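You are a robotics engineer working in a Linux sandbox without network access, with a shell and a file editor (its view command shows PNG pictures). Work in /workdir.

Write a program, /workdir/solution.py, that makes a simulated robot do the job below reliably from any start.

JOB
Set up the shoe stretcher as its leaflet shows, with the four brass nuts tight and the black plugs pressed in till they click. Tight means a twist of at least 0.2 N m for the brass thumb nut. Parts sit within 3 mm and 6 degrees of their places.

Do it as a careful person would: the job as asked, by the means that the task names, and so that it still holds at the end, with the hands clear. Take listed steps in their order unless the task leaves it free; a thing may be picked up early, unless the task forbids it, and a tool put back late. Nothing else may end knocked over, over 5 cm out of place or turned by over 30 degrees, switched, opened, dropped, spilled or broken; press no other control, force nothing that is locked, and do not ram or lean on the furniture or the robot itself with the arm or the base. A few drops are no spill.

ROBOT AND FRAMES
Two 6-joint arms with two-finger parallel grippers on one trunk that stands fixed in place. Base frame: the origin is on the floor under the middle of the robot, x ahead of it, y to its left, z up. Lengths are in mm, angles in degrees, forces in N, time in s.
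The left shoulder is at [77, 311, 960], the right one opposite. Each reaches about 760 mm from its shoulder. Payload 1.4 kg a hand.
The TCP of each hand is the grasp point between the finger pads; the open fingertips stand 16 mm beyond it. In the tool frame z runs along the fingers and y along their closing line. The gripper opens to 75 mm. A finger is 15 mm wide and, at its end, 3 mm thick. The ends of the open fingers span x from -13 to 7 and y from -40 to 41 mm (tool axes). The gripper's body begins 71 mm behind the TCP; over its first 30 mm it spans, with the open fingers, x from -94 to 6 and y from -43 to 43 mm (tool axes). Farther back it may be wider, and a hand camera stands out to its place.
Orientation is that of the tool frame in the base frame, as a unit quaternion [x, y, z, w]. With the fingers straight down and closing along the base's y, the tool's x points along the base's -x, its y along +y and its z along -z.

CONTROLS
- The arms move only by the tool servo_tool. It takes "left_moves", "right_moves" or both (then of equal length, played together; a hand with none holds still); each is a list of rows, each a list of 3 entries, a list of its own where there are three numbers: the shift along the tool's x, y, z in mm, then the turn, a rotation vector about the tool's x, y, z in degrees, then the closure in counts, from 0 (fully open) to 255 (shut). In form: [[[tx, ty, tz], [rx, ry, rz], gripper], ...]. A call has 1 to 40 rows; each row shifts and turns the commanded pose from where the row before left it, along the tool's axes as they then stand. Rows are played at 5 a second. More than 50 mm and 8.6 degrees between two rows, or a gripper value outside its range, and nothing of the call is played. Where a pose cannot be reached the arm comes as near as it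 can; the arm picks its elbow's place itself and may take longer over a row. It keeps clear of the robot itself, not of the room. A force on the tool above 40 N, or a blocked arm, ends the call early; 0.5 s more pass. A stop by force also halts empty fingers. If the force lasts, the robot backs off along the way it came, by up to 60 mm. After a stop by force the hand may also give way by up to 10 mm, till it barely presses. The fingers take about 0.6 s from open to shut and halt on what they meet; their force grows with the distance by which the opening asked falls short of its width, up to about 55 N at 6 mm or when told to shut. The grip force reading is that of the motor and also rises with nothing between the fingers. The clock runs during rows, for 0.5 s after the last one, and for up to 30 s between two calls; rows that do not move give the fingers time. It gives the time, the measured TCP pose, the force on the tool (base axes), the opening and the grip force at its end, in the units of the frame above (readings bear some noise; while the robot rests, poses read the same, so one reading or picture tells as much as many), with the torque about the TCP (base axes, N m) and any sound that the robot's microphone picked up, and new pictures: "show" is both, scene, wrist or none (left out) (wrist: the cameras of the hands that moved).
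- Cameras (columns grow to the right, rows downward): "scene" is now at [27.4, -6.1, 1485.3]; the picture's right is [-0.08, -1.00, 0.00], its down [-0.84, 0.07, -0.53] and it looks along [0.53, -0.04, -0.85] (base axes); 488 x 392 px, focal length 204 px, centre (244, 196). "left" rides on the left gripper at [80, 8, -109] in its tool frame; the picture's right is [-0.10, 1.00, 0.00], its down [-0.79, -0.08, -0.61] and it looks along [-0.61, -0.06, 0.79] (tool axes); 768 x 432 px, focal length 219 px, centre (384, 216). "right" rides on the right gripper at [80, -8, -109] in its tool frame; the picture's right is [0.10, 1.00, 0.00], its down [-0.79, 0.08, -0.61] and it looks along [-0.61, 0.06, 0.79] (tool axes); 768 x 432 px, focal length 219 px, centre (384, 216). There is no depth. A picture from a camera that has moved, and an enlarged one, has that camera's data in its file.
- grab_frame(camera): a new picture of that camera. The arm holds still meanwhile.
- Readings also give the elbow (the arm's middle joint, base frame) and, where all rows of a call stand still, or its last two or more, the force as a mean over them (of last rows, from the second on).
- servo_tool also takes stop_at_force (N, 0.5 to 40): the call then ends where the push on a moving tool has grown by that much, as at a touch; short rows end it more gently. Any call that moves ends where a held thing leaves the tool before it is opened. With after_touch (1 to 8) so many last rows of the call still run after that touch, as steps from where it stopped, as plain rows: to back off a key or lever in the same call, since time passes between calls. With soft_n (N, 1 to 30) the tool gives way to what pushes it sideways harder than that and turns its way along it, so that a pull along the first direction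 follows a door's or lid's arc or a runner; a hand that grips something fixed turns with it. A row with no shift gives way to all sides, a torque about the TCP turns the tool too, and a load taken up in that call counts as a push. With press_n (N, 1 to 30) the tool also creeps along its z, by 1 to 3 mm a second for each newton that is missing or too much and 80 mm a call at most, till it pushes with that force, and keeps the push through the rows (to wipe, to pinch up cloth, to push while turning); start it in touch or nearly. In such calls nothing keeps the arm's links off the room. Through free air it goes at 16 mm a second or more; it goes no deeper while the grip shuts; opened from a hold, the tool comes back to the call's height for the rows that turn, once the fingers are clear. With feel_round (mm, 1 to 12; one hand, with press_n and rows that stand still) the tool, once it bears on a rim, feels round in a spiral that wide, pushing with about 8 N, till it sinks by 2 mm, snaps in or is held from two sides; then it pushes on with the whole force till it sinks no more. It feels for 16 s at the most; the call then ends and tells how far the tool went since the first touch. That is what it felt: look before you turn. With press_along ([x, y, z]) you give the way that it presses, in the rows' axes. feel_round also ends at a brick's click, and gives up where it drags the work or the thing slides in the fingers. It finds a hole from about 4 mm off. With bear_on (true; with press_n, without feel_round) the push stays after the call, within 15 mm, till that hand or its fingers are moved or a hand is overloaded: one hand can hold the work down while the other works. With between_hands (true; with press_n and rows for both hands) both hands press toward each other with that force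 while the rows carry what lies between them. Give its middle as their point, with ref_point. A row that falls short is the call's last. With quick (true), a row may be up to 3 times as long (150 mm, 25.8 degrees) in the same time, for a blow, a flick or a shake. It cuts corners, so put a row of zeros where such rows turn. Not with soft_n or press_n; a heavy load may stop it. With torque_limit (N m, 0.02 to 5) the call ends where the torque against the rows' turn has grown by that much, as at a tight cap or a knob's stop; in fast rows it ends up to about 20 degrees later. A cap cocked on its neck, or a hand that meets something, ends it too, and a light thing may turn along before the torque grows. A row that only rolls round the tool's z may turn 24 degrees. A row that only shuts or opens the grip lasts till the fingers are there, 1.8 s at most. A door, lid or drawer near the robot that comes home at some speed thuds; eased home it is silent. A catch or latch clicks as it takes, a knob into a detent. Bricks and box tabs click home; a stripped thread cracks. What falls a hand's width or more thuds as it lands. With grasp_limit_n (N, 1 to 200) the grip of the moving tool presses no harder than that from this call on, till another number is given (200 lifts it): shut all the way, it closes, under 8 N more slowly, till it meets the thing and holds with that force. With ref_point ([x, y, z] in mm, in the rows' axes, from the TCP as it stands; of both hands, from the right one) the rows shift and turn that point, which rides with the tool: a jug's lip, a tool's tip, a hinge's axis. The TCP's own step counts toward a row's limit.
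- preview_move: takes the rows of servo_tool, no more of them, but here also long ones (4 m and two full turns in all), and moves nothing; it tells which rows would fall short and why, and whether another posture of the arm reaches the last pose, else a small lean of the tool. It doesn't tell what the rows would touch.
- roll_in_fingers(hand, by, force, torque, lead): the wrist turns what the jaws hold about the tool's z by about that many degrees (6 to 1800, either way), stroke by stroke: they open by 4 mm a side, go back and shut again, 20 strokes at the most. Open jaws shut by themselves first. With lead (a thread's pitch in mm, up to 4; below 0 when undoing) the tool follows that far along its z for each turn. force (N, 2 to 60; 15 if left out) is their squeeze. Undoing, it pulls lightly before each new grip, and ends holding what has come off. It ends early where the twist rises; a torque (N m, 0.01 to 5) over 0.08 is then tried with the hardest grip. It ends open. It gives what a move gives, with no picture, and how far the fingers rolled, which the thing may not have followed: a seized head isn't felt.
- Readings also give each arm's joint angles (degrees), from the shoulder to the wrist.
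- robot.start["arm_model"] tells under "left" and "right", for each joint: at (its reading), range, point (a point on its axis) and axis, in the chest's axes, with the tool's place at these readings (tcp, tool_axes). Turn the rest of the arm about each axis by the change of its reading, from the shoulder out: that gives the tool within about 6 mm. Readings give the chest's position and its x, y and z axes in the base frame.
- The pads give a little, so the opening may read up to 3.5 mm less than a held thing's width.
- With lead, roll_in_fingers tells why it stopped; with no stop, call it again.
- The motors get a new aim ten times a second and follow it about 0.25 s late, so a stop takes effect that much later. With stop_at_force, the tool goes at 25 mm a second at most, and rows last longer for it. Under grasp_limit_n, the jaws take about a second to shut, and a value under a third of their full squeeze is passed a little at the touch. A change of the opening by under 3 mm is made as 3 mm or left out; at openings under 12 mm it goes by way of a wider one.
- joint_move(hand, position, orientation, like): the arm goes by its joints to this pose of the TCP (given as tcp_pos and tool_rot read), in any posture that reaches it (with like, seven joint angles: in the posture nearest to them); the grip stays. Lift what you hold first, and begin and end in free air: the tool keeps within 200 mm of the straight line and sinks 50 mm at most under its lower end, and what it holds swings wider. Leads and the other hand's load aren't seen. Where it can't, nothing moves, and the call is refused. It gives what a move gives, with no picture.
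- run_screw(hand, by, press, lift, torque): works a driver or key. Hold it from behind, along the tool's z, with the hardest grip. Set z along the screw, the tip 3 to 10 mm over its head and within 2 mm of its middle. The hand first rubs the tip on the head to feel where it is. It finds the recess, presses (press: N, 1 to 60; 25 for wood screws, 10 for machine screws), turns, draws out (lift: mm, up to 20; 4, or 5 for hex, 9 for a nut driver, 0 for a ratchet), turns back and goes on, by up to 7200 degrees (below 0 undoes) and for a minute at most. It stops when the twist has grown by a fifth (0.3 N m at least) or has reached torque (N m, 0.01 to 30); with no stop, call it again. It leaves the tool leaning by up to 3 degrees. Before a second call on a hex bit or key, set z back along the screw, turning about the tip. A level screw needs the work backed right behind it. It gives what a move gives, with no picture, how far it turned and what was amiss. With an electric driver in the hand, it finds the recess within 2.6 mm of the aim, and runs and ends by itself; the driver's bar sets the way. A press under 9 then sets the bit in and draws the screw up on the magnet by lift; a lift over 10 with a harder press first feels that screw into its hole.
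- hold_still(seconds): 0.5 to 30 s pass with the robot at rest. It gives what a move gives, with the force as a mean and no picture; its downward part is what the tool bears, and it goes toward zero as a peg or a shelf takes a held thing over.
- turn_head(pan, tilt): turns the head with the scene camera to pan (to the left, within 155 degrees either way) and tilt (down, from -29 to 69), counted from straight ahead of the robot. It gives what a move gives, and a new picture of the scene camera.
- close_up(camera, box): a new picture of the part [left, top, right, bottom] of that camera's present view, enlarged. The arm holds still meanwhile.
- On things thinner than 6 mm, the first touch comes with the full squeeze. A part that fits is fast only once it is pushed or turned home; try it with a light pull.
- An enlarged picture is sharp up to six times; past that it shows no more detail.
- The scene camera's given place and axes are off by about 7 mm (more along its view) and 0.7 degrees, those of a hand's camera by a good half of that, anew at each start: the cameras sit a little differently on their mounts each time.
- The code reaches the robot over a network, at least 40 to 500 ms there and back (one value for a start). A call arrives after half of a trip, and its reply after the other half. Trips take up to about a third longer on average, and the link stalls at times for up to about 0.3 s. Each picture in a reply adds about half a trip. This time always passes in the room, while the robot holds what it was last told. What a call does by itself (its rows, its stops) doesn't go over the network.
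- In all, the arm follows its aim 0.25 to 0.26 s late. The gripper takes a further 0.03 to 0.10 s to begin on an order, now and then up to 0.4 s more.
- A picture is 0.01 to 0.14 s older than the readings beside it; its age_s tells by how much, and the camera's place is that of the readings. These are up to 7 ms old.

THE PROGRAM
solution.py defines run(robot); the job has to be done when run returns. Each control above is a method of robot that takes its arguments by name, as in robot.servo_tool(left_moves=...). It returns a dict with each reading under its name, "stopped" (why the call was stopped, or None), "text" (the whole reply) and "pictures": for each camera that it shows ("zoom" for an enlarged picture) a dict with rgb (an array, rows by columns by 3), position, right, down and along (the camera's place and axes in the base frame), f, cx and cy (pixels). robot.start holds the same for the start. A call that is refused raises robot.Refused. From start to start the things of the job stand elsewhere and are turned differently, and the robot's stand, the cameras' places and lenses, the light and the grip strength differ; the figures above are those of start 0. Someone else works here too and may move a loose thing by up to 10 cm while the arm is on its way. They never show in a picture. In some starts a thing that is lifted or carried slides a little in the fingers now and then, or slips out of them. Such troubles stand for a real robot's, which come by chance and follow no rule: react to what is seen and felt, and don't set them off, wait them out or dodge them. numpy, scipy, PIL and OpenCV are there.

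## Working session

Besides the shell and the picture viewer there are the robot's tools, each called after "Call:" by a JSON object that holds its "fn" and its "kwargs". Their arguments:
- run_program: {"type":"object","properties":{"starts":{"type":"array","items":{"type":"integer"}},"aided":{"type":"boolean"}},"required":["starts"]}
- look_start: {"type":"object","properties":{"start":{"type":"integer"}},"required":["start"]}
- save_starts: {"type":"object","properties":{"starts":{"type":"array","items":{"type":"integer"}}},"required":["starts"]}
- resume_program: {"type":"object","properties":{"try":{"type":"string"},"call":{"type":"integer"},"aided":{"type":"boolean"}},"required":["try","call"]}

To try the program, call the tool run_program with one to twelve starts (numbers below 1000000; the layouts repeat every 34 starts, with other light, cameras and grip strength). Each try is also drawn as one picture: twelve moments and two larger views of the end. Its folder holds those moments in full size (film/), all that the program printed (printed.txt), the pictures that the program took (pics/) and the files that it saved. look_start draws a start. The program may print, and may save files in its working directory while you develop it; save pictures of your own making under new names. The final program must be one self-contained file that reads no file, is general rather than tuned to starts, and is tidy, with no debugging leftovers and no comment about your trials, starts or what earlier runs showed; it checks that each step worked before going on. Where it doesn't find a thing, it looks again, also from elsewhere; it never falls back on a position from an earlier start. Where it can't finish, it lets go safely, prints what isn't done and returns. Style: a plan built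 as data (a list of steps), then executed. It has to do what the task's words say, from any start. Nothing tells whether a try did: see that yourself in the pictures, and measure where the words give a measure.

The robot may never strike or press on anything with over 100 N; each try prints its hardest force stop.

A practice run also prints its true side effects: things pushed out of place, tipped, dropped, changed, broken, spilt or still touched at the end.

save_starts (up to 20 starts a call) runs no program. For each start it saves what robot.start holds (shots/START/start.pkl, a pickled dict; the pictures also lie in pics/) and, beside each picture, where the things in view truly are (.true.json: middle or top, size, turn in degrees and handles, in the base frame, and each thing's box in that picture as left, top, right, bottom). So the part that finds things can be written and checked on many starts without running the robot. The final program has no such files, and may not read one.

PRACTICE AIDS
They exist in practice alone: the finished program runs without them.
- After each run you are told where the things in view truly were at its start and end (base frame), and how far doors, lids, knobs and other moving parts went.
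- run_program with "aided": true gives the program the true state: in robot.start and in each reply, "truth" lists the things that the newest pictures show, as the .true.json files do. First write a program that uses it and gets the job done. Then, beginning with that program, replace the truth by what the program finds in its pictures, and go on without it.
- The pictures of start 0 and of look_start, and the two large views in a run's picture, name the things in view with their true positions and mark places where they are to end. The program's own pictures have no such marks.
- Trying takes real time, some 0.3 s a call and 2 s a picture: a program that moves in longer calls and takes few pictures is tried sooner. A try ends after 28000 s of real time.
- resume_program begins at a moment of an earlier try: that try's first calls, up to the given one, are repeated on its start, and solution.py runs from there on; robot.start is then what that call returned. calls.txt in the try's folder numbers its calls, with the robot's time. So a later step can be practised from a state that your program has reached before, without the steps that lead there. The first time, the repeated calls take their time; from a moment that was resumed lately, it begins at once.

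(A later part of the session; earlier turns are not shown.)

View /workdir/v/m.png

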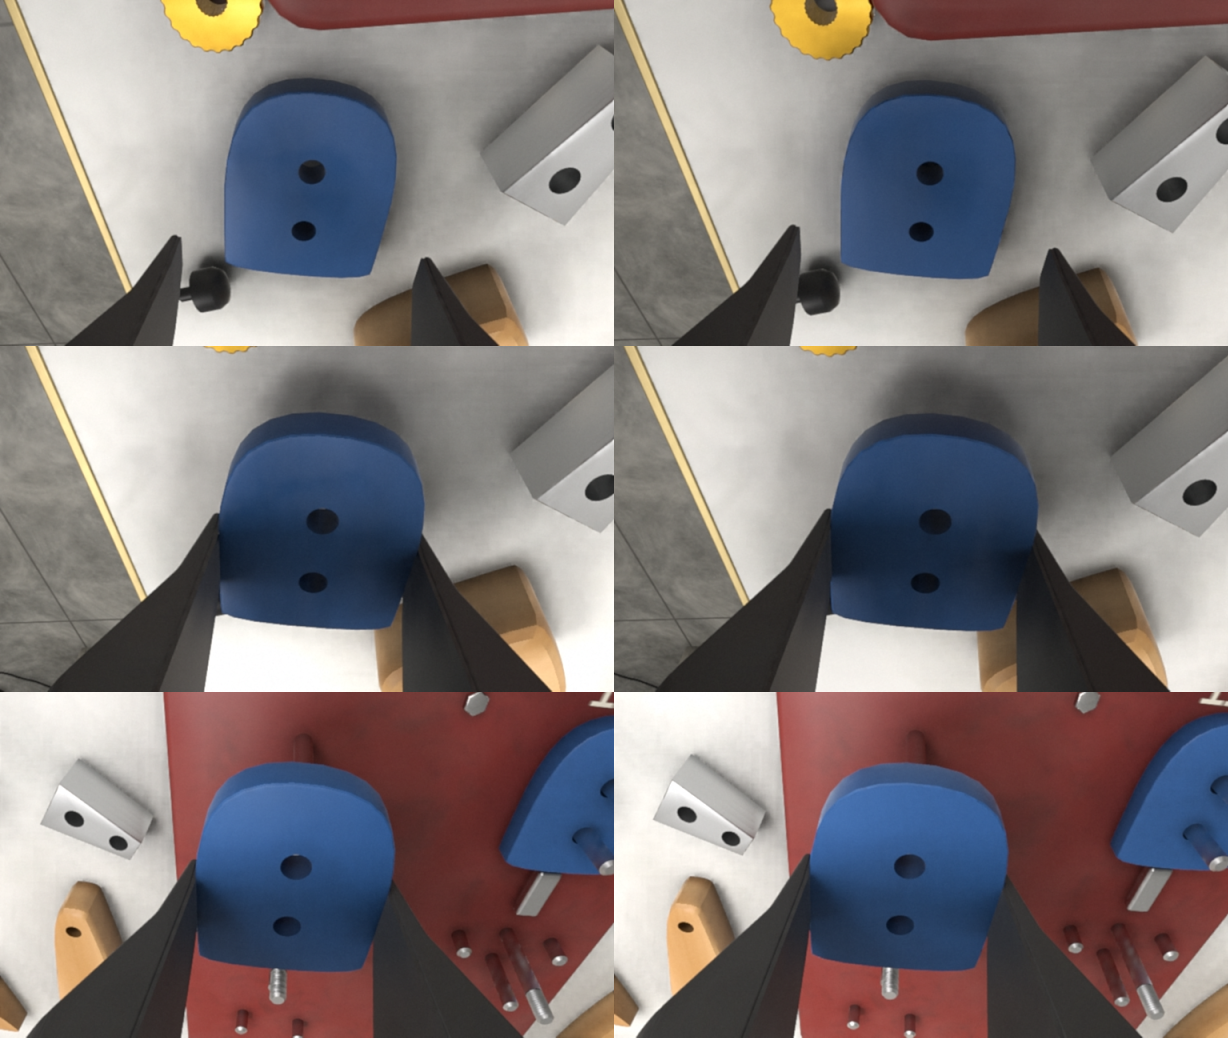

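```bash
cd /workdir; for a in "7 STEP.17 STEP.18" "5 STEP.4 STEP.5" "6 STEP.17 STEP.18"; do set -- $a; echo == $1; awk "/$2 /{f=1} /$3 /{f=0} f" runs/053_start$1/notes.txt | cut -c1-130 | grep -v "peck\|down [0-9]\|plate\|rival"| head -58; done
```

```text
== 7
419 STEP 17 press the outer plug till it clicks (left stretcher) True clock 845 cpu 1
419 CHECKPOINT s17
419 route plug left 9.95 None False
422 loose plug 1.00 5.41 0.00 [-4.  -2.2 -0.1]
422 route plug left 9.95 None False
424 sink [-0.3  1.3  2.3] [0. 0. 0.]
425 sink [1.2 1.1 0.8] [0.1 0.8 1.3]
426 touched 0.00
427 gripped 0.00 19.54
429 TROUBLE stand a plug in the outer toe half (right stretcher) the plug was missed
429 route plug left 10.96 None False
432 loose plug 0.00 0.00 0.00 [-0.  0. -0.]
434 loose plug 0.00 0.00 0.00 [0. 0. 0.]
435 round [(np.float64(1.61), array([10.2, 73.2,  0. ])), (np.float64(1.0), array([-36.3, -81.3,   0. ]))]
436 loose plug 1.00 5.18 0.00 [  0.   -0.6 -28.5]
436 route plug left 6.42 None False
439 loose plug 0.96 4.88 0.00 [-0.6  0.1  1. ]
439 route plug left 6.33 None False
442 sink [ 0.2 -0.6  2.4] [0. 0. 0.]
443 sink [-1.3 -1.3 -0.2] [ 0.2 -0.3  1.4]
444 touched 17.20
445 gripped 16.30 18.00
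447 held plug 1.00 0.00 [-0.2  0.   0.6 -0.   0.1 -0. ]
447 fit cost inf
449 laid [ 3.3  1.1  2.1 -0.4  0.3  0.3] [-1.1 -0.3  4.8]
451 route plug right 3.05 None True
455 loose plug 0.99 4.71 0.00 [ 2.6 -3.7  0.3]
455 route plug right 3.20 None True
457 sink [-1.9  1.8 -0.2] [0. 0. 0.]
458 sink [-0.5  1.5  0.3] [-1.3  0.6 -0.1]
460 sink [-1.3  0.3 -1.9] [-1.7  1.  -0. ]
462 sink [ 1.4 -1.2  0.3] [-2.1  1.  -0.6]
463 touched 17.30
464 gripped 16.30 18.00
466 held plug 1.00 0.00 [ 2.3 -0.1  1.4 -0.   1.3 -0.1]
466 fit cost 1.02
469 held plug 1.00 0.00 [ 0.1  0.  -0.2  0.1 -0.2  0.1]
476 in [0.2 1.4 4.9 0.2 0.9 0.1] [-1.1 -2.2  7.3]
479 fitted plug 1.00 0.00 58.52 [-0.1  0.8  1.8 -0.2  0.1 -0. ]
== 5
72 STEP 4 fit the heel riser (left stretcher) True clock 158 cpu 1
72 CHECKPOINT s4
72 route heel riser left 4.49 None True
76 loose heel riser 1.15 6.03 0.00 [0.1 0.1 0.3]
76 route heel riser left 4.16 None True
79 sink [-1.3  0.5 -1.2] [0. 0. 0.]
80 sink [-0.9  0.2  9.7] [-0.8  0.  -0.7]
82 sink [ 0.3 -0.8  9.7] [-1.1  0.   0.7]
84 sink [-0.5  0.2  9.4] [-0.9 -0.2  1.9]
86 sink [ 0.1 -0.1  9.4] [-1.1 -0.2  3.1]
88 sink [ 1.2 -0.9  9.6] [-1.1 -0.2  4.3]
90 sink [ 0.4 -0.5  9.6] [-0.6 -0.3  5.5]
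92 sink [ 0.4 -0.5  9.3] [-0.5 -0.5  6.7]
94 sink [ 0.4 -0.6  9.2] [-0.3 -0.6  7. ]
94 TROUBLE fit the heel riser (right stretcher) the hand did not get to its place
94 route heel riser right 4.49 None True
98 loose heel riser 0.10 0.59 0.00 [  5.7   2.3 -10.1]
101 loose heel riser 0.08 0.51 0.00 [ 6.3  0.1 -4.5]
102 round [(np.float64(1.97), array([-1.7, 31. ,  0. ])), (np.float64(1.24), array([ 0.5, 29.3, 13.5]))]
103 loose heel riser 1.15 6.52 0.00 [ 0.1  0.  -0. ]
103 route heel riser left 3.91 None True
106 loose heel riser 1.13 5.76 0.00 [-0.1 -0.8  0. ]
106 route heel riser left 3.71 None True
108 sink [ 0.4 -0.5  0. ] [0. 0. 0.]
109 sink [-1.   0.9 -0.7] [ 0.3 -0.2  0. ]
110 gripped 56.20 58.00
112 held heel riser 0.84 1.00 [ 0.5  0.3  0.2 -0.1 -0.1  0. ]
112 fit cost 0.71
115 held heel riser 0.99 1.00 [ 0.   0.1 -0.1  0.2  0.   0.1]
125 fitted heel riser 0.78 0.12 181.55 [ 0.5  0.2  1.2 -0.   0.1 -0. ]
== 6
423 STEP 17 press the outer plug till it clicks (left stretcher) True clock 884 cpu 0
423 CHECKPOINT s17
423 route plug right 20.25 None False
423 in the way []
428 loose plug 0.78 4.64 0.00 [ 1.  -1.   1.8]
428 route plug left inf None True
428 in the way []
430 loose plug 1.00 6.15 0.00 [-1.5  1.6 -0.5]
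430 TROUBLE stand a plug in the outer toe half (right stretcher) no way to grip the plug was found
431 route plug right 29.59 None False
431 in the way []
434 loose plug 0.42 2.14 0.00 [ 0.6 -0.6  0.2]
436 loose plug 1.00 6.15 0.00 [0.4 0.4 0. ]
436 route plug left inf None True
436 in the way ['nut']
436 route nut left 0.85 None True
441 loose nut 1.14 7.31 0.00 [ 0.9 -2.2  0. ]
441 route nut left 0.85 None True
443 sink [-0.6  0.1 -1.4] [0. 0. 0.]
444 sink [ 0.2 -0.6 -0.2] [-0.1  0.3 -0.8]
445 touched 26.20
446 gripped 25.40 27.00
449 laid [ 2.5  1.5  3.  -0.1  0.6 -0.3] [0.  1.1 5.4]
451 route plug left 28.32 [ 0. 70.  0.] None
451 in the way []
454 loose plug 0.96 4.93 0.00 [ 1.  -1.9 -0.3]
454 route plug left inf None True
454 in the way []
456 loose plug 1.00 6.15 0.00 [-1.7  0.7  0.2]
456 TROUBLE stand a plug in the outer toe half (right stretcher) no way to grip the plug was found
456 route plug right 27.37 None False
456 in the way []
460 loose plug 0.91 5.37 0.00 [-0.2  0.8 -0.4]
460 route plug right 27.37 None False
460 in the way []
462 sink [ 0.2 -0.4 -2.3] [0. 0. 0.]
463 sink [-0.9 -2.2 -3. ] [ 0.1 -0.2 -1.3]
465 sink [0.7 0.7 0.5] [-0.2 -1.  -2.3]
466 touched 16.80
467 gripped 14.70 22.08
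469 held plug 0.42 0.00 [ 2.   0.3  1.2 -0.1  1.3 -0.7]
469 held plug 0.98 0.00 [ 4.7  0.7  2.6 -1.  -6.9 -6.1]
469 fit cost inf
471 laid [-0.9 -1.1  5.5  0.  -0.  -0. ] [ 0.5 -0.2  3.9]
473 route plug right 2.10 None True
476 loose plug 1.00 6.13 0.00 [-0.5 -0.5 -3. ]
476 route plug right 2.10 None True
478 sink [-0.  1. -3.] [0. 0. 0.]
479 sink [ 0.2 -0.5 -0.2] [-0.5 -0.1 -1.6]
480 touched 17.30
481 gripped 16.30 18.00
483 held plug 1.00 0.00 [-1.2 -0.2  1.3  0.3  0.5 -0.3]
483 fit cost 1.25
486 held plug 1.00 0.00 [-0.5  0.   0.8 -0.   0.1  0. ]
489 in [ 0.1  0.   2.2 -0.   0.2 -0. ] [-7.1 -3.4  8.6]
492 fitted plug 0.90 0.00 46.07 [ 0.2 -0.8  0.8  0.2  0.3  0. ]
```

```bash
cd /workdir; wc -l src/*
```

```text
   153 src/a_geometry.py
   129 src/b_shapes.py
   144 src/c_vision.py
   327 src/d_arm.py
   184 src/e_search.py
   188 src/f_room.py
   322 src/g_plans.py
   242 src/h_job.py
   454 src/i_hands.py
    89 src/z_plan.py
  2232 total
```

```bash
cd /workdir; cat src/a_geometry.py src/b_shapes.py src/c_vision.py
```

```text
from collections import namedtuple
from itertools import product

import cv2
import numpy as np
from scipy import ndimage, stats
from scipy.spatial import ConvexHull
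from scipy.spatial.transform import Rotation

# ---------------------------------------------------------------- geometry
# Poses are 4 x 4 matrices (or stacks of them); mm and degrees throughout.


def unit(v):
    return v / np.maximum(np.linalg.norm(v, axis=-1, keepdims=True), 1e-12)


def ramp(x, zero, one):
    return np.clip((x - zero) / (one - zero), 0, 1)


def wrap(angle):
    return (angle + 180) % 360 - 180


def shift(x=0., y=0., z=0.):
    pose = np.zeros(np.broadcast(x, y, z).shape + (4, 4)) + np.eye(4)
    pose[..., 0, 3], pose[..., 1, 3], pose[..., 2, 3] = x, y, z
    return pose


def turn(axis, angle):
    i, j = {"x": (1, 2), "y": (2, 0), "z": (0, 1)}[axis]
    c, s = np.cos(np.radians(angle)), np.sin(np.radians(angle))
    pose = np.zeros(np.shape(angle) + (4, 4)) + np.eye(4)
    pose[..., i, i], pose[..., i, j], pose[..., j, i], pose[..., j, j] = c, -s, s, c
    return pose


def frame(axes, origin):
    pose = np.zeros(np.shape(axes)[:-2] + (4, 4)) + np.eye(4)
    pose[..., :3, :3], pose[..., :3, 3] = axes, origin
    return pose


def inv(pose):
    axes = np.swapaxes(pose[..., :3, :3], -1, -2)
    return frame(axes, -(axes @ pose[..., :3, 3:])[..., 0])


def at(pose, points):
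    return np.asarray(points, float) @ np.swapaxes(pose[..., :3, :3], -1, -2) + (
        pose[:3, 3] if pose.ndim == 2 else pose[..., None, :3, 3])


def twist(six):
    """The pose with this shift and rotation vector."""
    six = np.asarray(six, float)
    axes = Rotation.from_rotvec(six[..., 3:].reshape(-1, 3), degrees=True).as_matrix()
    return frame(axes.reshape(six.shape[:-1] + (3, 3)), six[..., :3])


def untwist(pose):
    vector = Rotation.from_matrix(pose[..., :3, :3].reshape(-1, 3, 3)).as_rotvec(degrees=True)
    return np.concatenate([pose[..., :3, 3], vector.reshape(pose.shape[:-2] + (3,))], -1)


def spread(*deviations):
    return np.diag(np.square(np.array(deviations, float)))


def carried(covariance, pose):
    """The covariance of a small twist of a frame, as felt by a frame at pose in it."""
    axes, (x, y, z) = pose[:3, :3].T, np.radians(pose[:3, 3])
    lever = np.array([[0, z, -y], [-z, 0, x], [y, -x, 0]])
    carry = np.block([[axes, axes @ lever], [np.zeros((3, 3)), axes]])
    return carry @ covariance @ carry.T


def heading(pose):
    return np.degrees(np.arctan2(pose[..., 1, 0], pose[..., 0, 0]))


def lean(pose):
    return np.degrees(np.arccos(np.clip(pose[..., 2, 2], -1, 1)))


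def circle(radius, z, x=0., y=0., n=24):
    a = np.arange(n) * 2 * np.pi / n
    return np.c_[x + radius * np.cos(a), y + radius * np.sin(a), np.full(n, float(z))]


def lathe(profile, x=0., y=0., n=24):
    return np.vstack([circle(radius, z, x, y, n) for radius, z in profile])


def box(xs, ys, zs):
    return np.array([(x, y, z) for x in xs for y in ys for z in zs], float)


class Solid:
    """A convex piece, with points sampled along its edges."""

    def __init__(self, points, stuff=None, step=2.):
        hull = ConvexHull(points)
        self.stuff, self.points = stuff, hull.points[hull.vertices]
        self.planes = hull.equations[np.unique(hull.equations.round(4), axis=0, return_index=True)[1]]
        self.centre = (self.points.min(0) + self.points.max(0)) / 2
        self.radius = np.linalg.norm(self.points - self.centre, axis=1).max()
        face, k = np.nonzero(hull.neighbors > np.arange(len(hull.neighbors))[:, None])
        one, two = hull.equations[face, :3], hull.equations[hull.neighbors[face, k], :3]
        a, b = (hull.points[hull.simplices[face, (k + i) % 3]] for i in (1, 2))
        length = np.linalg.norm(b - a, axis=1)
        count = np.ceil(length / step).astype(int) * ((one * two).sum(1) < 1 - 1e-7)
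        edge = np.repeat(np.arange(len(a)), count)
        part = (np.arange(len(edge)) - np.repeat(np.cumsum(count) - count, count) + .5) / count[edge]
        self.samples = a[edge] + part[:, None] * (b - a)[edge]
        self.along, self.length = unit(b - a)[edge], length[edge] / count[edge]
        self.one, self.two = one[edge], two[edge]

    def outline(self, eye):
        """Points, directions, outward directions and lengths of the outline as seen from eye."""
        ray = eye - self.samples
        k = ((self.one * ray).sum(1) > 0) != ((self.two * ray).sum(1) > 0)
        return self.samples[k], self.along[k], (self.one + self.two)[k], self.length[k]

    def hides(self, eye, points, grow):
        ray = points - eye
        t = np.clip(((self.centre - eye) * ray).sum(1) / (ray * ray).sum(1), 0, 1)
        near = np.linalg.norm(eye + t[:, None] * ray - self.centre, axis=1) < self.radius + grow
        if near.any():
            rate = ray[near] @ self.planes[:, :3].T
            rate[np.abs(rate) < 1e-9] = 1e-9
            t = (grow - self.planes[:, :3] @ eye - self.planes[:, 3]) / rate
            near[near] = np.where(rate < 0, t, 0).max(1) < np.minimum(np.where(rate > 0, t, 1).min(1), 1)
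        return near


class Shape:
    """Convex pieces and the mouths of holes (x, y, radius) in a top face of height top(x)."""

    def __init__(self, solids, holes=(), top=None):
        self.solids, self.holes = solids, np.array(holes, float).reshape(-1, 3)
        self.points = np.vstack([solid.points for solid in solids])
        self.centre = (self.points.min(0) + self.points.max(0)) / 2
        self.radius = np.linalg.norm(self.points - self.centre, axis=1).max()
        self.top, self.rims = top, []
        for x, y, radius in holes:
            rim, out = circle(radius, 0, x, y, 16), circle(1, 0, n=16)
            rim[:, 2] = top(rim[:, 0])
            out[:, 2] = top(rim[:, 0] + out[:, 0]) - rim[:, 2]
            along = unit(np.roll(rim, -1, 0) - np.roll(rim, 1, 0))
            self.rims.append((rim, along, out, np.full(16, radius * np.pi / 8)))


# ---------------------------------------------------------------- the kit
# The world frame is the base plate's: origin in the middle of its top, x away from the robot.
# A wooden or metal part has its origin at the foot of its rear hole and x toward its toe.

TABLE = -17.
PIN_HOLE, PLUG_HOLE = 4.45, 3.35
STRETCHER = 66.
HEEL_POST, INSTEP_POST, POST_TOP = -108., -8., 62.
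DOWEL_TOP, PIN_TOP = 38.6, 16.6
INNER_PIN, OUTER_PIN = (-3., 39.), (-3., 95.)


def block(stuff, outline, height, slopes, rounding, holes, side=1):
    """A prism whose top falls off from given x on and whose upper edge is rounded."""
    def top(x):
        return height - sum(slope * np.maximum(0, x - start) for start, slope in slopes) + 0 * x

    rim = np.array(outline, float)
    ahead = unit(np.roll(rim, -1, 0) - rim)
    behind = np.roll(ahead, 1, 0)
    out = (ahead + behind)[:, ::-1] * (-1, 1) / (1 + (ahead * behind).sum(1))[:, None]
    out /= np.maximum(1, np.linalg.norm(out, axis=1, keepdims=True) / 1.5)
    layers = [np.c_[rim, 0 * rim[:, 0]]]
    for inset, drop in ((0, 1), (.3, .3), (1, 0)) if rounding[0] > 1 else ((0, 1), (1, 0)):
        ring = rim - inset * rounding[0] * out
        layers.append(np.c_[ring, top(ring[:, 0]) - drop * rounding[1]])
    return Shape([Solid(np.vstack(layers) * (1, side, 1), stuff)], [(x, side * y, r) for x, y, r in holes], top)


def bevelled(shape, start, slope):
    """A block with its top cut off by a plane that falls from x = start on."""
    def top(x):
        return shape.top(x) - slope * np.maximum(0, x - start)

    points = shape.points
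    over = points[:, 2] - shape.top(start) + slope * (points[:, 0] - start)
    above, below = over > 0, over <= 0
    part = over[above, None] / (over[above, None] - over[below])
    cut = points[above, None] + part[..., None] * (points[below] - points[above, None])
    return Shape([Solid(np.vstack([points[below], cut.reshape(-1, 3)]), shape.solids[0].stuff)], shape.holes, top)


def mirrored(half):
    return half + [(x, -y) for x, y in half[::-1] if y]


def outer_toe(side):
    outline = [(-17.3, 2), (-14.2, 11.8), (.1, 14.2), (21, 17.5), (35.5, 18.8), (50.2, 18.4), (66.5, 16),
               (78.2, 12.9), (89.9, 8.7), (100.5, 3.7), (110.8, -2.3), (123.1, -12), (129.4, -22),
               (128.6, -26.8), (101.2, -27.4), (74.4, -26.8), (59.8, -25.3), (47.1, -23.3), (19.4, -18.4),
               (-.8, -13.8), (-13.3, -7.6)]
    holes = [(0, 0, PIN_HOLE), (95, -11, PIN_HOLE), (59.3, 0, PLUG_HOLE)]
    return block("wood", outline, 26, [(70, .08), (104, .12)], (4.6, 3.1), holes, side)


def inner_toe(side):
    outline = [(-17.2, 1), (-14.5, 6.8), (-1.1, 12.1), (19.1, 17), (46.2, 21.3), (62.7, 23.6), (75.9, 24.2),
               (100, 24.5), (123.1, 24), (135.2, 22.7), (136.2, 7.7), (128.2, -3), (117, -9.4), (106, -13.7),
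               (92.6, -15.9), (79.8, -17), (69, -17.2), (54.5, -17.3), (37.8, -16.5), (9.3, -12.9), (-14.6, -9)]
    holes = [(0, 0, PIN_HOLE), (101, 5, PIN_HOLE), (67.2, .7, PLUG_HOLE)]
    return block("wood", outline, 26, [(76, .09), (92, .1)], (3.7, 2.8), holes, side)


HEEL = mirrored([(-26.1, 0), (-25.1, 9.6), (-22.3, 17), (-17.1, 22.8), (-9.4, 26.3), (0, 28.2), (11, 29),
                 (28.6, 28.9), (42.7, 28.3), (45.5, 16), (46, 0)])
INSTEP = mirrored([(-18.3, 0), (-17.5, 11.5), (-14.3, 20.9), (-8.8, 26.8), (-1.5, 29.2), (12, 28.9), (21.8, 28.1),
                   (34.9, 24.3), (42.1, 18.1), (45.6, 8.4), (46.1, 0)])
HEEL_HOLES = [(0, 0, PIN_HOLE), (24, 0, PIN_HOLE)]
INSTEP_HOLES = [(0, 0, PIN_HOLE), (22, 0, PIN_HOLE)]

SHAPES = {
    "heel riser": block("blue", HEEL, 12, [], (.5, .5), HEEL_HOLES),
    "heel block": block("wood", HEEL, 34, [], (7.7, 6.8), HEEL_HOLES),
    "instep block": bevelled(block("brown", INSTEP, 20, [], (8, 5.5), INSTEP_HOLES), 14.9, .29),
    "wedge": block("grey", mirrored([(-12.1, 13.6), (31.1, 6.6)]), 26, [], (.6, .7), INSTEP_HOLES),
    "plug stand": block("grey", mirrored([(-17.3, 12), (-16.1, 14.8), (-13.3, 16), (63.3, 16), (66.1, 14.8), (67.3, 12)]),
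                       17, [], (.6, .7), [(0, 0, 3.6), (50, 0, 3.6)]),
    "left inner toe": inner_toe(1),
    "right inner toe": inner_toe(-1),
    "left outer toe": outer_toe(1),
    "right outer toe": outer_toe(-1),
    # The plug's origin is under its head, the nut's in its lower face.
    "plug": Shape([Solid(lathe([(9, 0), (9, 7.8), (7.1, 11.2), (3.3, 12.7), (.5, 13)]), "black", 1.5),
                   Solid(lathe([(3, 0), (3, -8), (1.9, -9.1)], n=12), "black", 1.5)]),
    "nut": Shape([Solid(lathe([(13.5, 4.4), (13.5, 13.3), (12.8, 14)]), "brass", 1.5),
                  Solid(lathe([(9, 0), (9, 4.9)]), "brass", 1.5)], [(0, 0, 4.25)], lambda x: 14 + 0 * x),
}

NEEDED = [kind for kind in SHAPES if kind != "plug stand"]

PINS = [(x, side * y, top) for side in (1, -1) for x, y, top in (
    (HEEL_POST, STRETCHER, POST_TOP), (HEEL_POST + 24, STRETCHER, DOWEL_TOP),
    (INSTEP_POST, STRETCHER, POST_TOP), (INSTEP_POST + 22, STRETCHER, DOWEL_TOP),
    (*INNER_PIN, PIN_TOP), (98, 44, PIN_TOP), (*OUTER_PIN, PIN_TOP), (92, 84, PIN_TOP))]


def base_plate():
    slab = [lathe([(15, TABLE), (15, -.7), (14.3, 0)], x, y, 16) for x in (-135, 135) for y in (-110, 110)]
    tips = [lathe([(4, top - 15)] * (top == POST_TOP) + [(3.9, top - 1.55), (3.1, top)], x, y, 16)
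            for x, y, top in PINS]
    return Shape([Solid(np.vstack(slab), "red", 4)] + [Solid(tip, "steel") for tip in tips])


PLATE = base_plate()
FITTINGS = Shape([Solid(lathe([(4, 0), (4, top)], x, y, 8)) for x, y, top in PINS]
                 + [Solid(box((-58, -26), (y - 6, y + 6), (0, 12))) for y in (STRETCHER, -STRETCHER)]
                 + [Solid(lathe([(6, 0), (6, 4)], x, 0, 8)) for x in (-135, 135)])


def finger(side, gap):
    """The tip, the root and the rear wing of a finger, from sections (z, x from, x to, inside, outside)."""
    pieces = ([(16, -2.8, 5, .5, 2.2), (14.8, -4.9, 6, .1, 2.8), (4, -14.4, 6, 0, 5.3), (-13, -29.8, 5.9, .8, 7.9)],
              [(-13, -29.8, 5.9, .8, 7.9), (-33, -49, 6, 1.8, 16), (-55, -70, 6, 3, 24), (-66, -70, 6, 3, 24)],
              [(-42, -66, -50, 2, 19), (-52, -94, -50, 3, 24), (-66, -94, -50, 3, 24)])
    return [np.vstack([box((a, b), side * (gap / 2 + np.array([inside, outside])), (z,))
                       for z, a, b, inside, outside in piece]) for piece in pieces]


PALM = box((-94, 6.5), (-42, 42), (-56, -86))


def hand_shape(gap):
    return Shape([Solid(piece) for side in (1, -1) for piece in finger(side, gap)] + [Solid(PALM)])


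def fingers_shape(gap):
    return Shape([Solid(piece, "black") for side in (1, -1) for piece in finger(side, gap)[:2]])


# ---------------------------------------------------------------- vision


class View:
    """A picture with its lens, white-balanced."""

    def __init__(self, picture, white=None):
        raw = np.asarray(picture["rgb"])
        self.f, self.centre = picture["f"], np.array([picture["cx"], picture["cy"]]) - .5
        self.size = np.array(raw.shape[1::-1])
        self.white = white_of(raw) if white is None else white
        self.rgb = cv2.GaussianBlur(raw.astype(np.float32), (0, 0), .7) / np.float32(self.white)
        u, _, v = np.linalg.svd(np.array([picture["right"], picture["down"], picture["along"]]).T)
        self.given = frame(u @ v, picture["position"])

    def pixels(self, points):
        return self.f * points[..., :2] / np.maximum(points[..., 2:], 1e-3) + self.centre

    def shows(self, points, margin=4):
        pixels = self.pixels(points)
        return (points[..., 2] > 10) & (pixels > margin).all(-1) & (pixels < self.size - 1 - margin).all(-1)

    def sample(self, pixels):
        pixels = pixels.astype(np.float32)
        return cv2.remap(self.rgb, pixels[..., 0], pixels[..., 1], cv2.INTER_LINEAR, borderMode=cv2.BORDER_REPLICATE)


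def white_of(rgb):
    colours = cv2.blur(rgb, (3, 3))[::3, ::3].reshape(-1, 3).astype(float)
    colours = colours[colours.max(1) < 250]
    colours = colours[colours.min(1) >= np.percentile(colours.min(1), 85)]
    return np.median(colours / colours.mean(1, keepdims=True), 0)


def tones(rgb):
    """Hue and saturation."""
    total = rgb.sum(-1) + 12
    a, b = (rgb[..., 0] - rgb[..., 1]) / total, (rgb[..., 1] - rgb[..., 2]) / total
    return np.degrees(np.arctan2(b, a)), np.hypot(a, b)


HUES = {"red": (-45, -25, 12, 22, .04, .11), "wood": (24, 36, 62, 70, .04, .10),
        "brown": (4, 12, 34, 46, .03, .08), "brass": (45, 60, 95, 110, .15, .25),
        "blue": (-165, -150, -105, -90, .06, .16)}


def likeness(stuff, rgb):
    hue, saturation = tones(rgb)
    if stuff in HUES:
        a, b, c, d, pale, full = HUES[stuff]
        return np.minimum(ramp(hue, a, b), ramp(hue, d, c)) * ramp(saturation, pale, full)
    if stuff == "steel":
        return ramp(saturation, .17, .06)
    return -1.6 * np.log(rgb.max(-1) + 8)


def find_edges(view, stuff, pixels, normals, reach):
    """How far along its normal each point has an edge with stuff on the inner side, and how clearly."""
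    w = 3
    steps = np.arange(-reach - w, reach + w + 1.)
    rgb = view.sample(pixels[:, None] + steps[:, None] * normals[:, None])
    change = np.linalg.norm(rgb[:, w + 1:1 - w] - rgb[:, w - 1:-w - 1], axis=-1)
    contrast = change / (rgb[:, w:-w].mean(-1) + 30)
    if stuff == "grey":
        clear = ramp(contrast, 0, .3)
    elif stuff == "brass":
        clear = 1.2 * np.sqrt(contrast)
    else:
        sums = np.cumsum(np.pad(likeness(stuff, rgb), ((0, 0), (1, 0))), 1)
        k = np.arange(w, len(steps) - w)
        clear = np.minimum((sums[:, k] - sums[:, k - w] - sums[:, k + w + 1] + sums[:, k + 1]) / w, 1)
    steps, rows = steps[w:-w], np.arange(len(pixels))
    k = (clear * (1 - .4 * (steps / reach) ** 2)).argmax(1)
    strength = ramp(clear[rows, k], .2, .6)
    k = np.clip((change * (np.abs(steps - steps[k][:, None]) <= 1)).argmax(1), 1, len(steps) - 2)
    a, b, c = change[rows, k - 1], change[rows, k], change[rows, k + 1]
    return steps[k] + np.clip(.5 * (a - c) / np.minimum(a - 2 * b + c, -1e-3), -.6, .6), strength


def visible_edges(view, shape, pose, cover):
    """The shape's outline and hole rims that the view should show, by stuff; cover: (shape, pose) in the way."""
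    eye = inv(pose)[:3, 3]
    groups = [(solid.stuff, solid.outline(eye)) for solid in shape.solids]
    groups += [("hole", rim) for rim in shape.rims if unit(eye - rim[0][0])[2] > .25]
    stuffs = np.concatenate([np.full(len(group[0]), stuff, "U5") for stuff, group in groups])
    owner = np.concatenate([np.full(len(group[0]), i) for i, (_, group) in enumerate(groups)])
    points, along, out, length = (np.concatenate(column) for column in zip(*(group for _, group in groups)))
    keep = view.shows(at(pose, points))
    keep &= (stuffs != "steel") | (out[:, 2] > -.5)
    for i, solid in enumerate(shape.solids if len(shape.solids) > 1 else ()):
        test = keep & (owner != i) & (stuffs != "hole")
        keep[test] = ~solid.hides(eye, points[test], .4)
        if solid.stuff == "black":
            keep[test & keep] = ~solid.hides(eye, eye + 2 * (points[test & keep] - eye), .4)
    for other, other_pose in cover:
        into = inv(other_pose) @ pose
        for solid in other.solids:
            keep[keep] = ~solid.hides(at(into, eye), at(into, points[keep]), 1.)
    return stuffs[keep], points[keep], along[keep], out[keep], length[keep]


class Fit:
    """A pose of a shape in a camera: what the picture tells of it, and how much of the outline bears it out."""

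    def __init__(self, pose, told=np.zeros((6, 6)), share=0., length=0., holes=0.):
        self.pose, self.told, self.share, self.length, self.holes = pose, told, share, length, holes


def track(view, shape, guess, doubt, cover=(), widths=(6, 3, 1.5, 1)):
    """Fits the shape's pose in the camera to the picture's edges, searching within widths (mm) in turn."""
    pose, prior, fit = guess, np.linalg.inv(doubt), Fit(guess)
    for width in widths:
        stuffs, points, along, out, length = visible_edges(view, shape, pose, cover)
        if len(points) < 6:
            return Fit(pose)
        seen = at(pose, points)
        normals = np.cross(seen, along @ pose[:3, :3].T)
        normals = unit(normals[:, :2] * np.sign((normals * (out @ pose[:3, :3].T)).sum(1))[:, None])
        pixels, scale = view.pixels(seen), view.f / seen[:, 2]
        strength = np.zeros(len(points))
        for stuff in np.unique(stuffs):
            k = stuffs == stuff
            reach = min(width, 4 if stuff == "hole" else 8 if stuff == "steel" else width) * np.median(scale[k])
            cue = "brass" if shape is SHAPES["nut"] else stuff
            offset, strength[k] = find_edges(view, cue, pixels[k], normals[k], int(np.clip(reach, 2, 60)))
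            pixels[k] += offset[:, None] * normals[k]
        strength *= (stuffs != "steel") | (width <= 8)
        length = length * np.linalg.norm(np.cross(unit(seen), along @ pose[:3, :3].T), axis=1)
        noise = np.hypot(.35, scale * max(.2, width / 5))
        weight = strength * length / np.where(stuffs == "red", 12, np.where(np.isin(stuffs, ("hole", "steel")), 3, 6))
        for _ in range(4):
            seen = at(pose, points)
            miss = ((pixels - view.pixels(seen)) * normals).sum(1)
            pull = np.c_[normals, -(normals * seen[:, :2]).sum(1) / seen[:, 2]] * view.f / seen[:, 2:] @ pose[:3, :3]
            slope = np.c_[pull, np.radians(np.cross(points, pull))]
            trust = weight / noise ** 2 / (1 + (miss / noise / 2) ** 2) ** 2
            told = slope.T @ (trust[:, None] * slope)
            pose = pose @ twist(np.linalg.solve(told + prior, slope.T @ (trust * miss) - prior @ untwist(inv(guess) @ pose)))
        agree = length * (strength > .3) * (np.abs(miss) < .6 + np.where(stuffs == "brass", .9, .5) * scale)
        rims = np.isin(stuffs, ("hole", "steel"))
        fit = Fit(pose, told, agree.sum() / length.sum(), agree.sum(), agree[rims].sum() / max(length[rims].sum(), 1))
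    return fit
```

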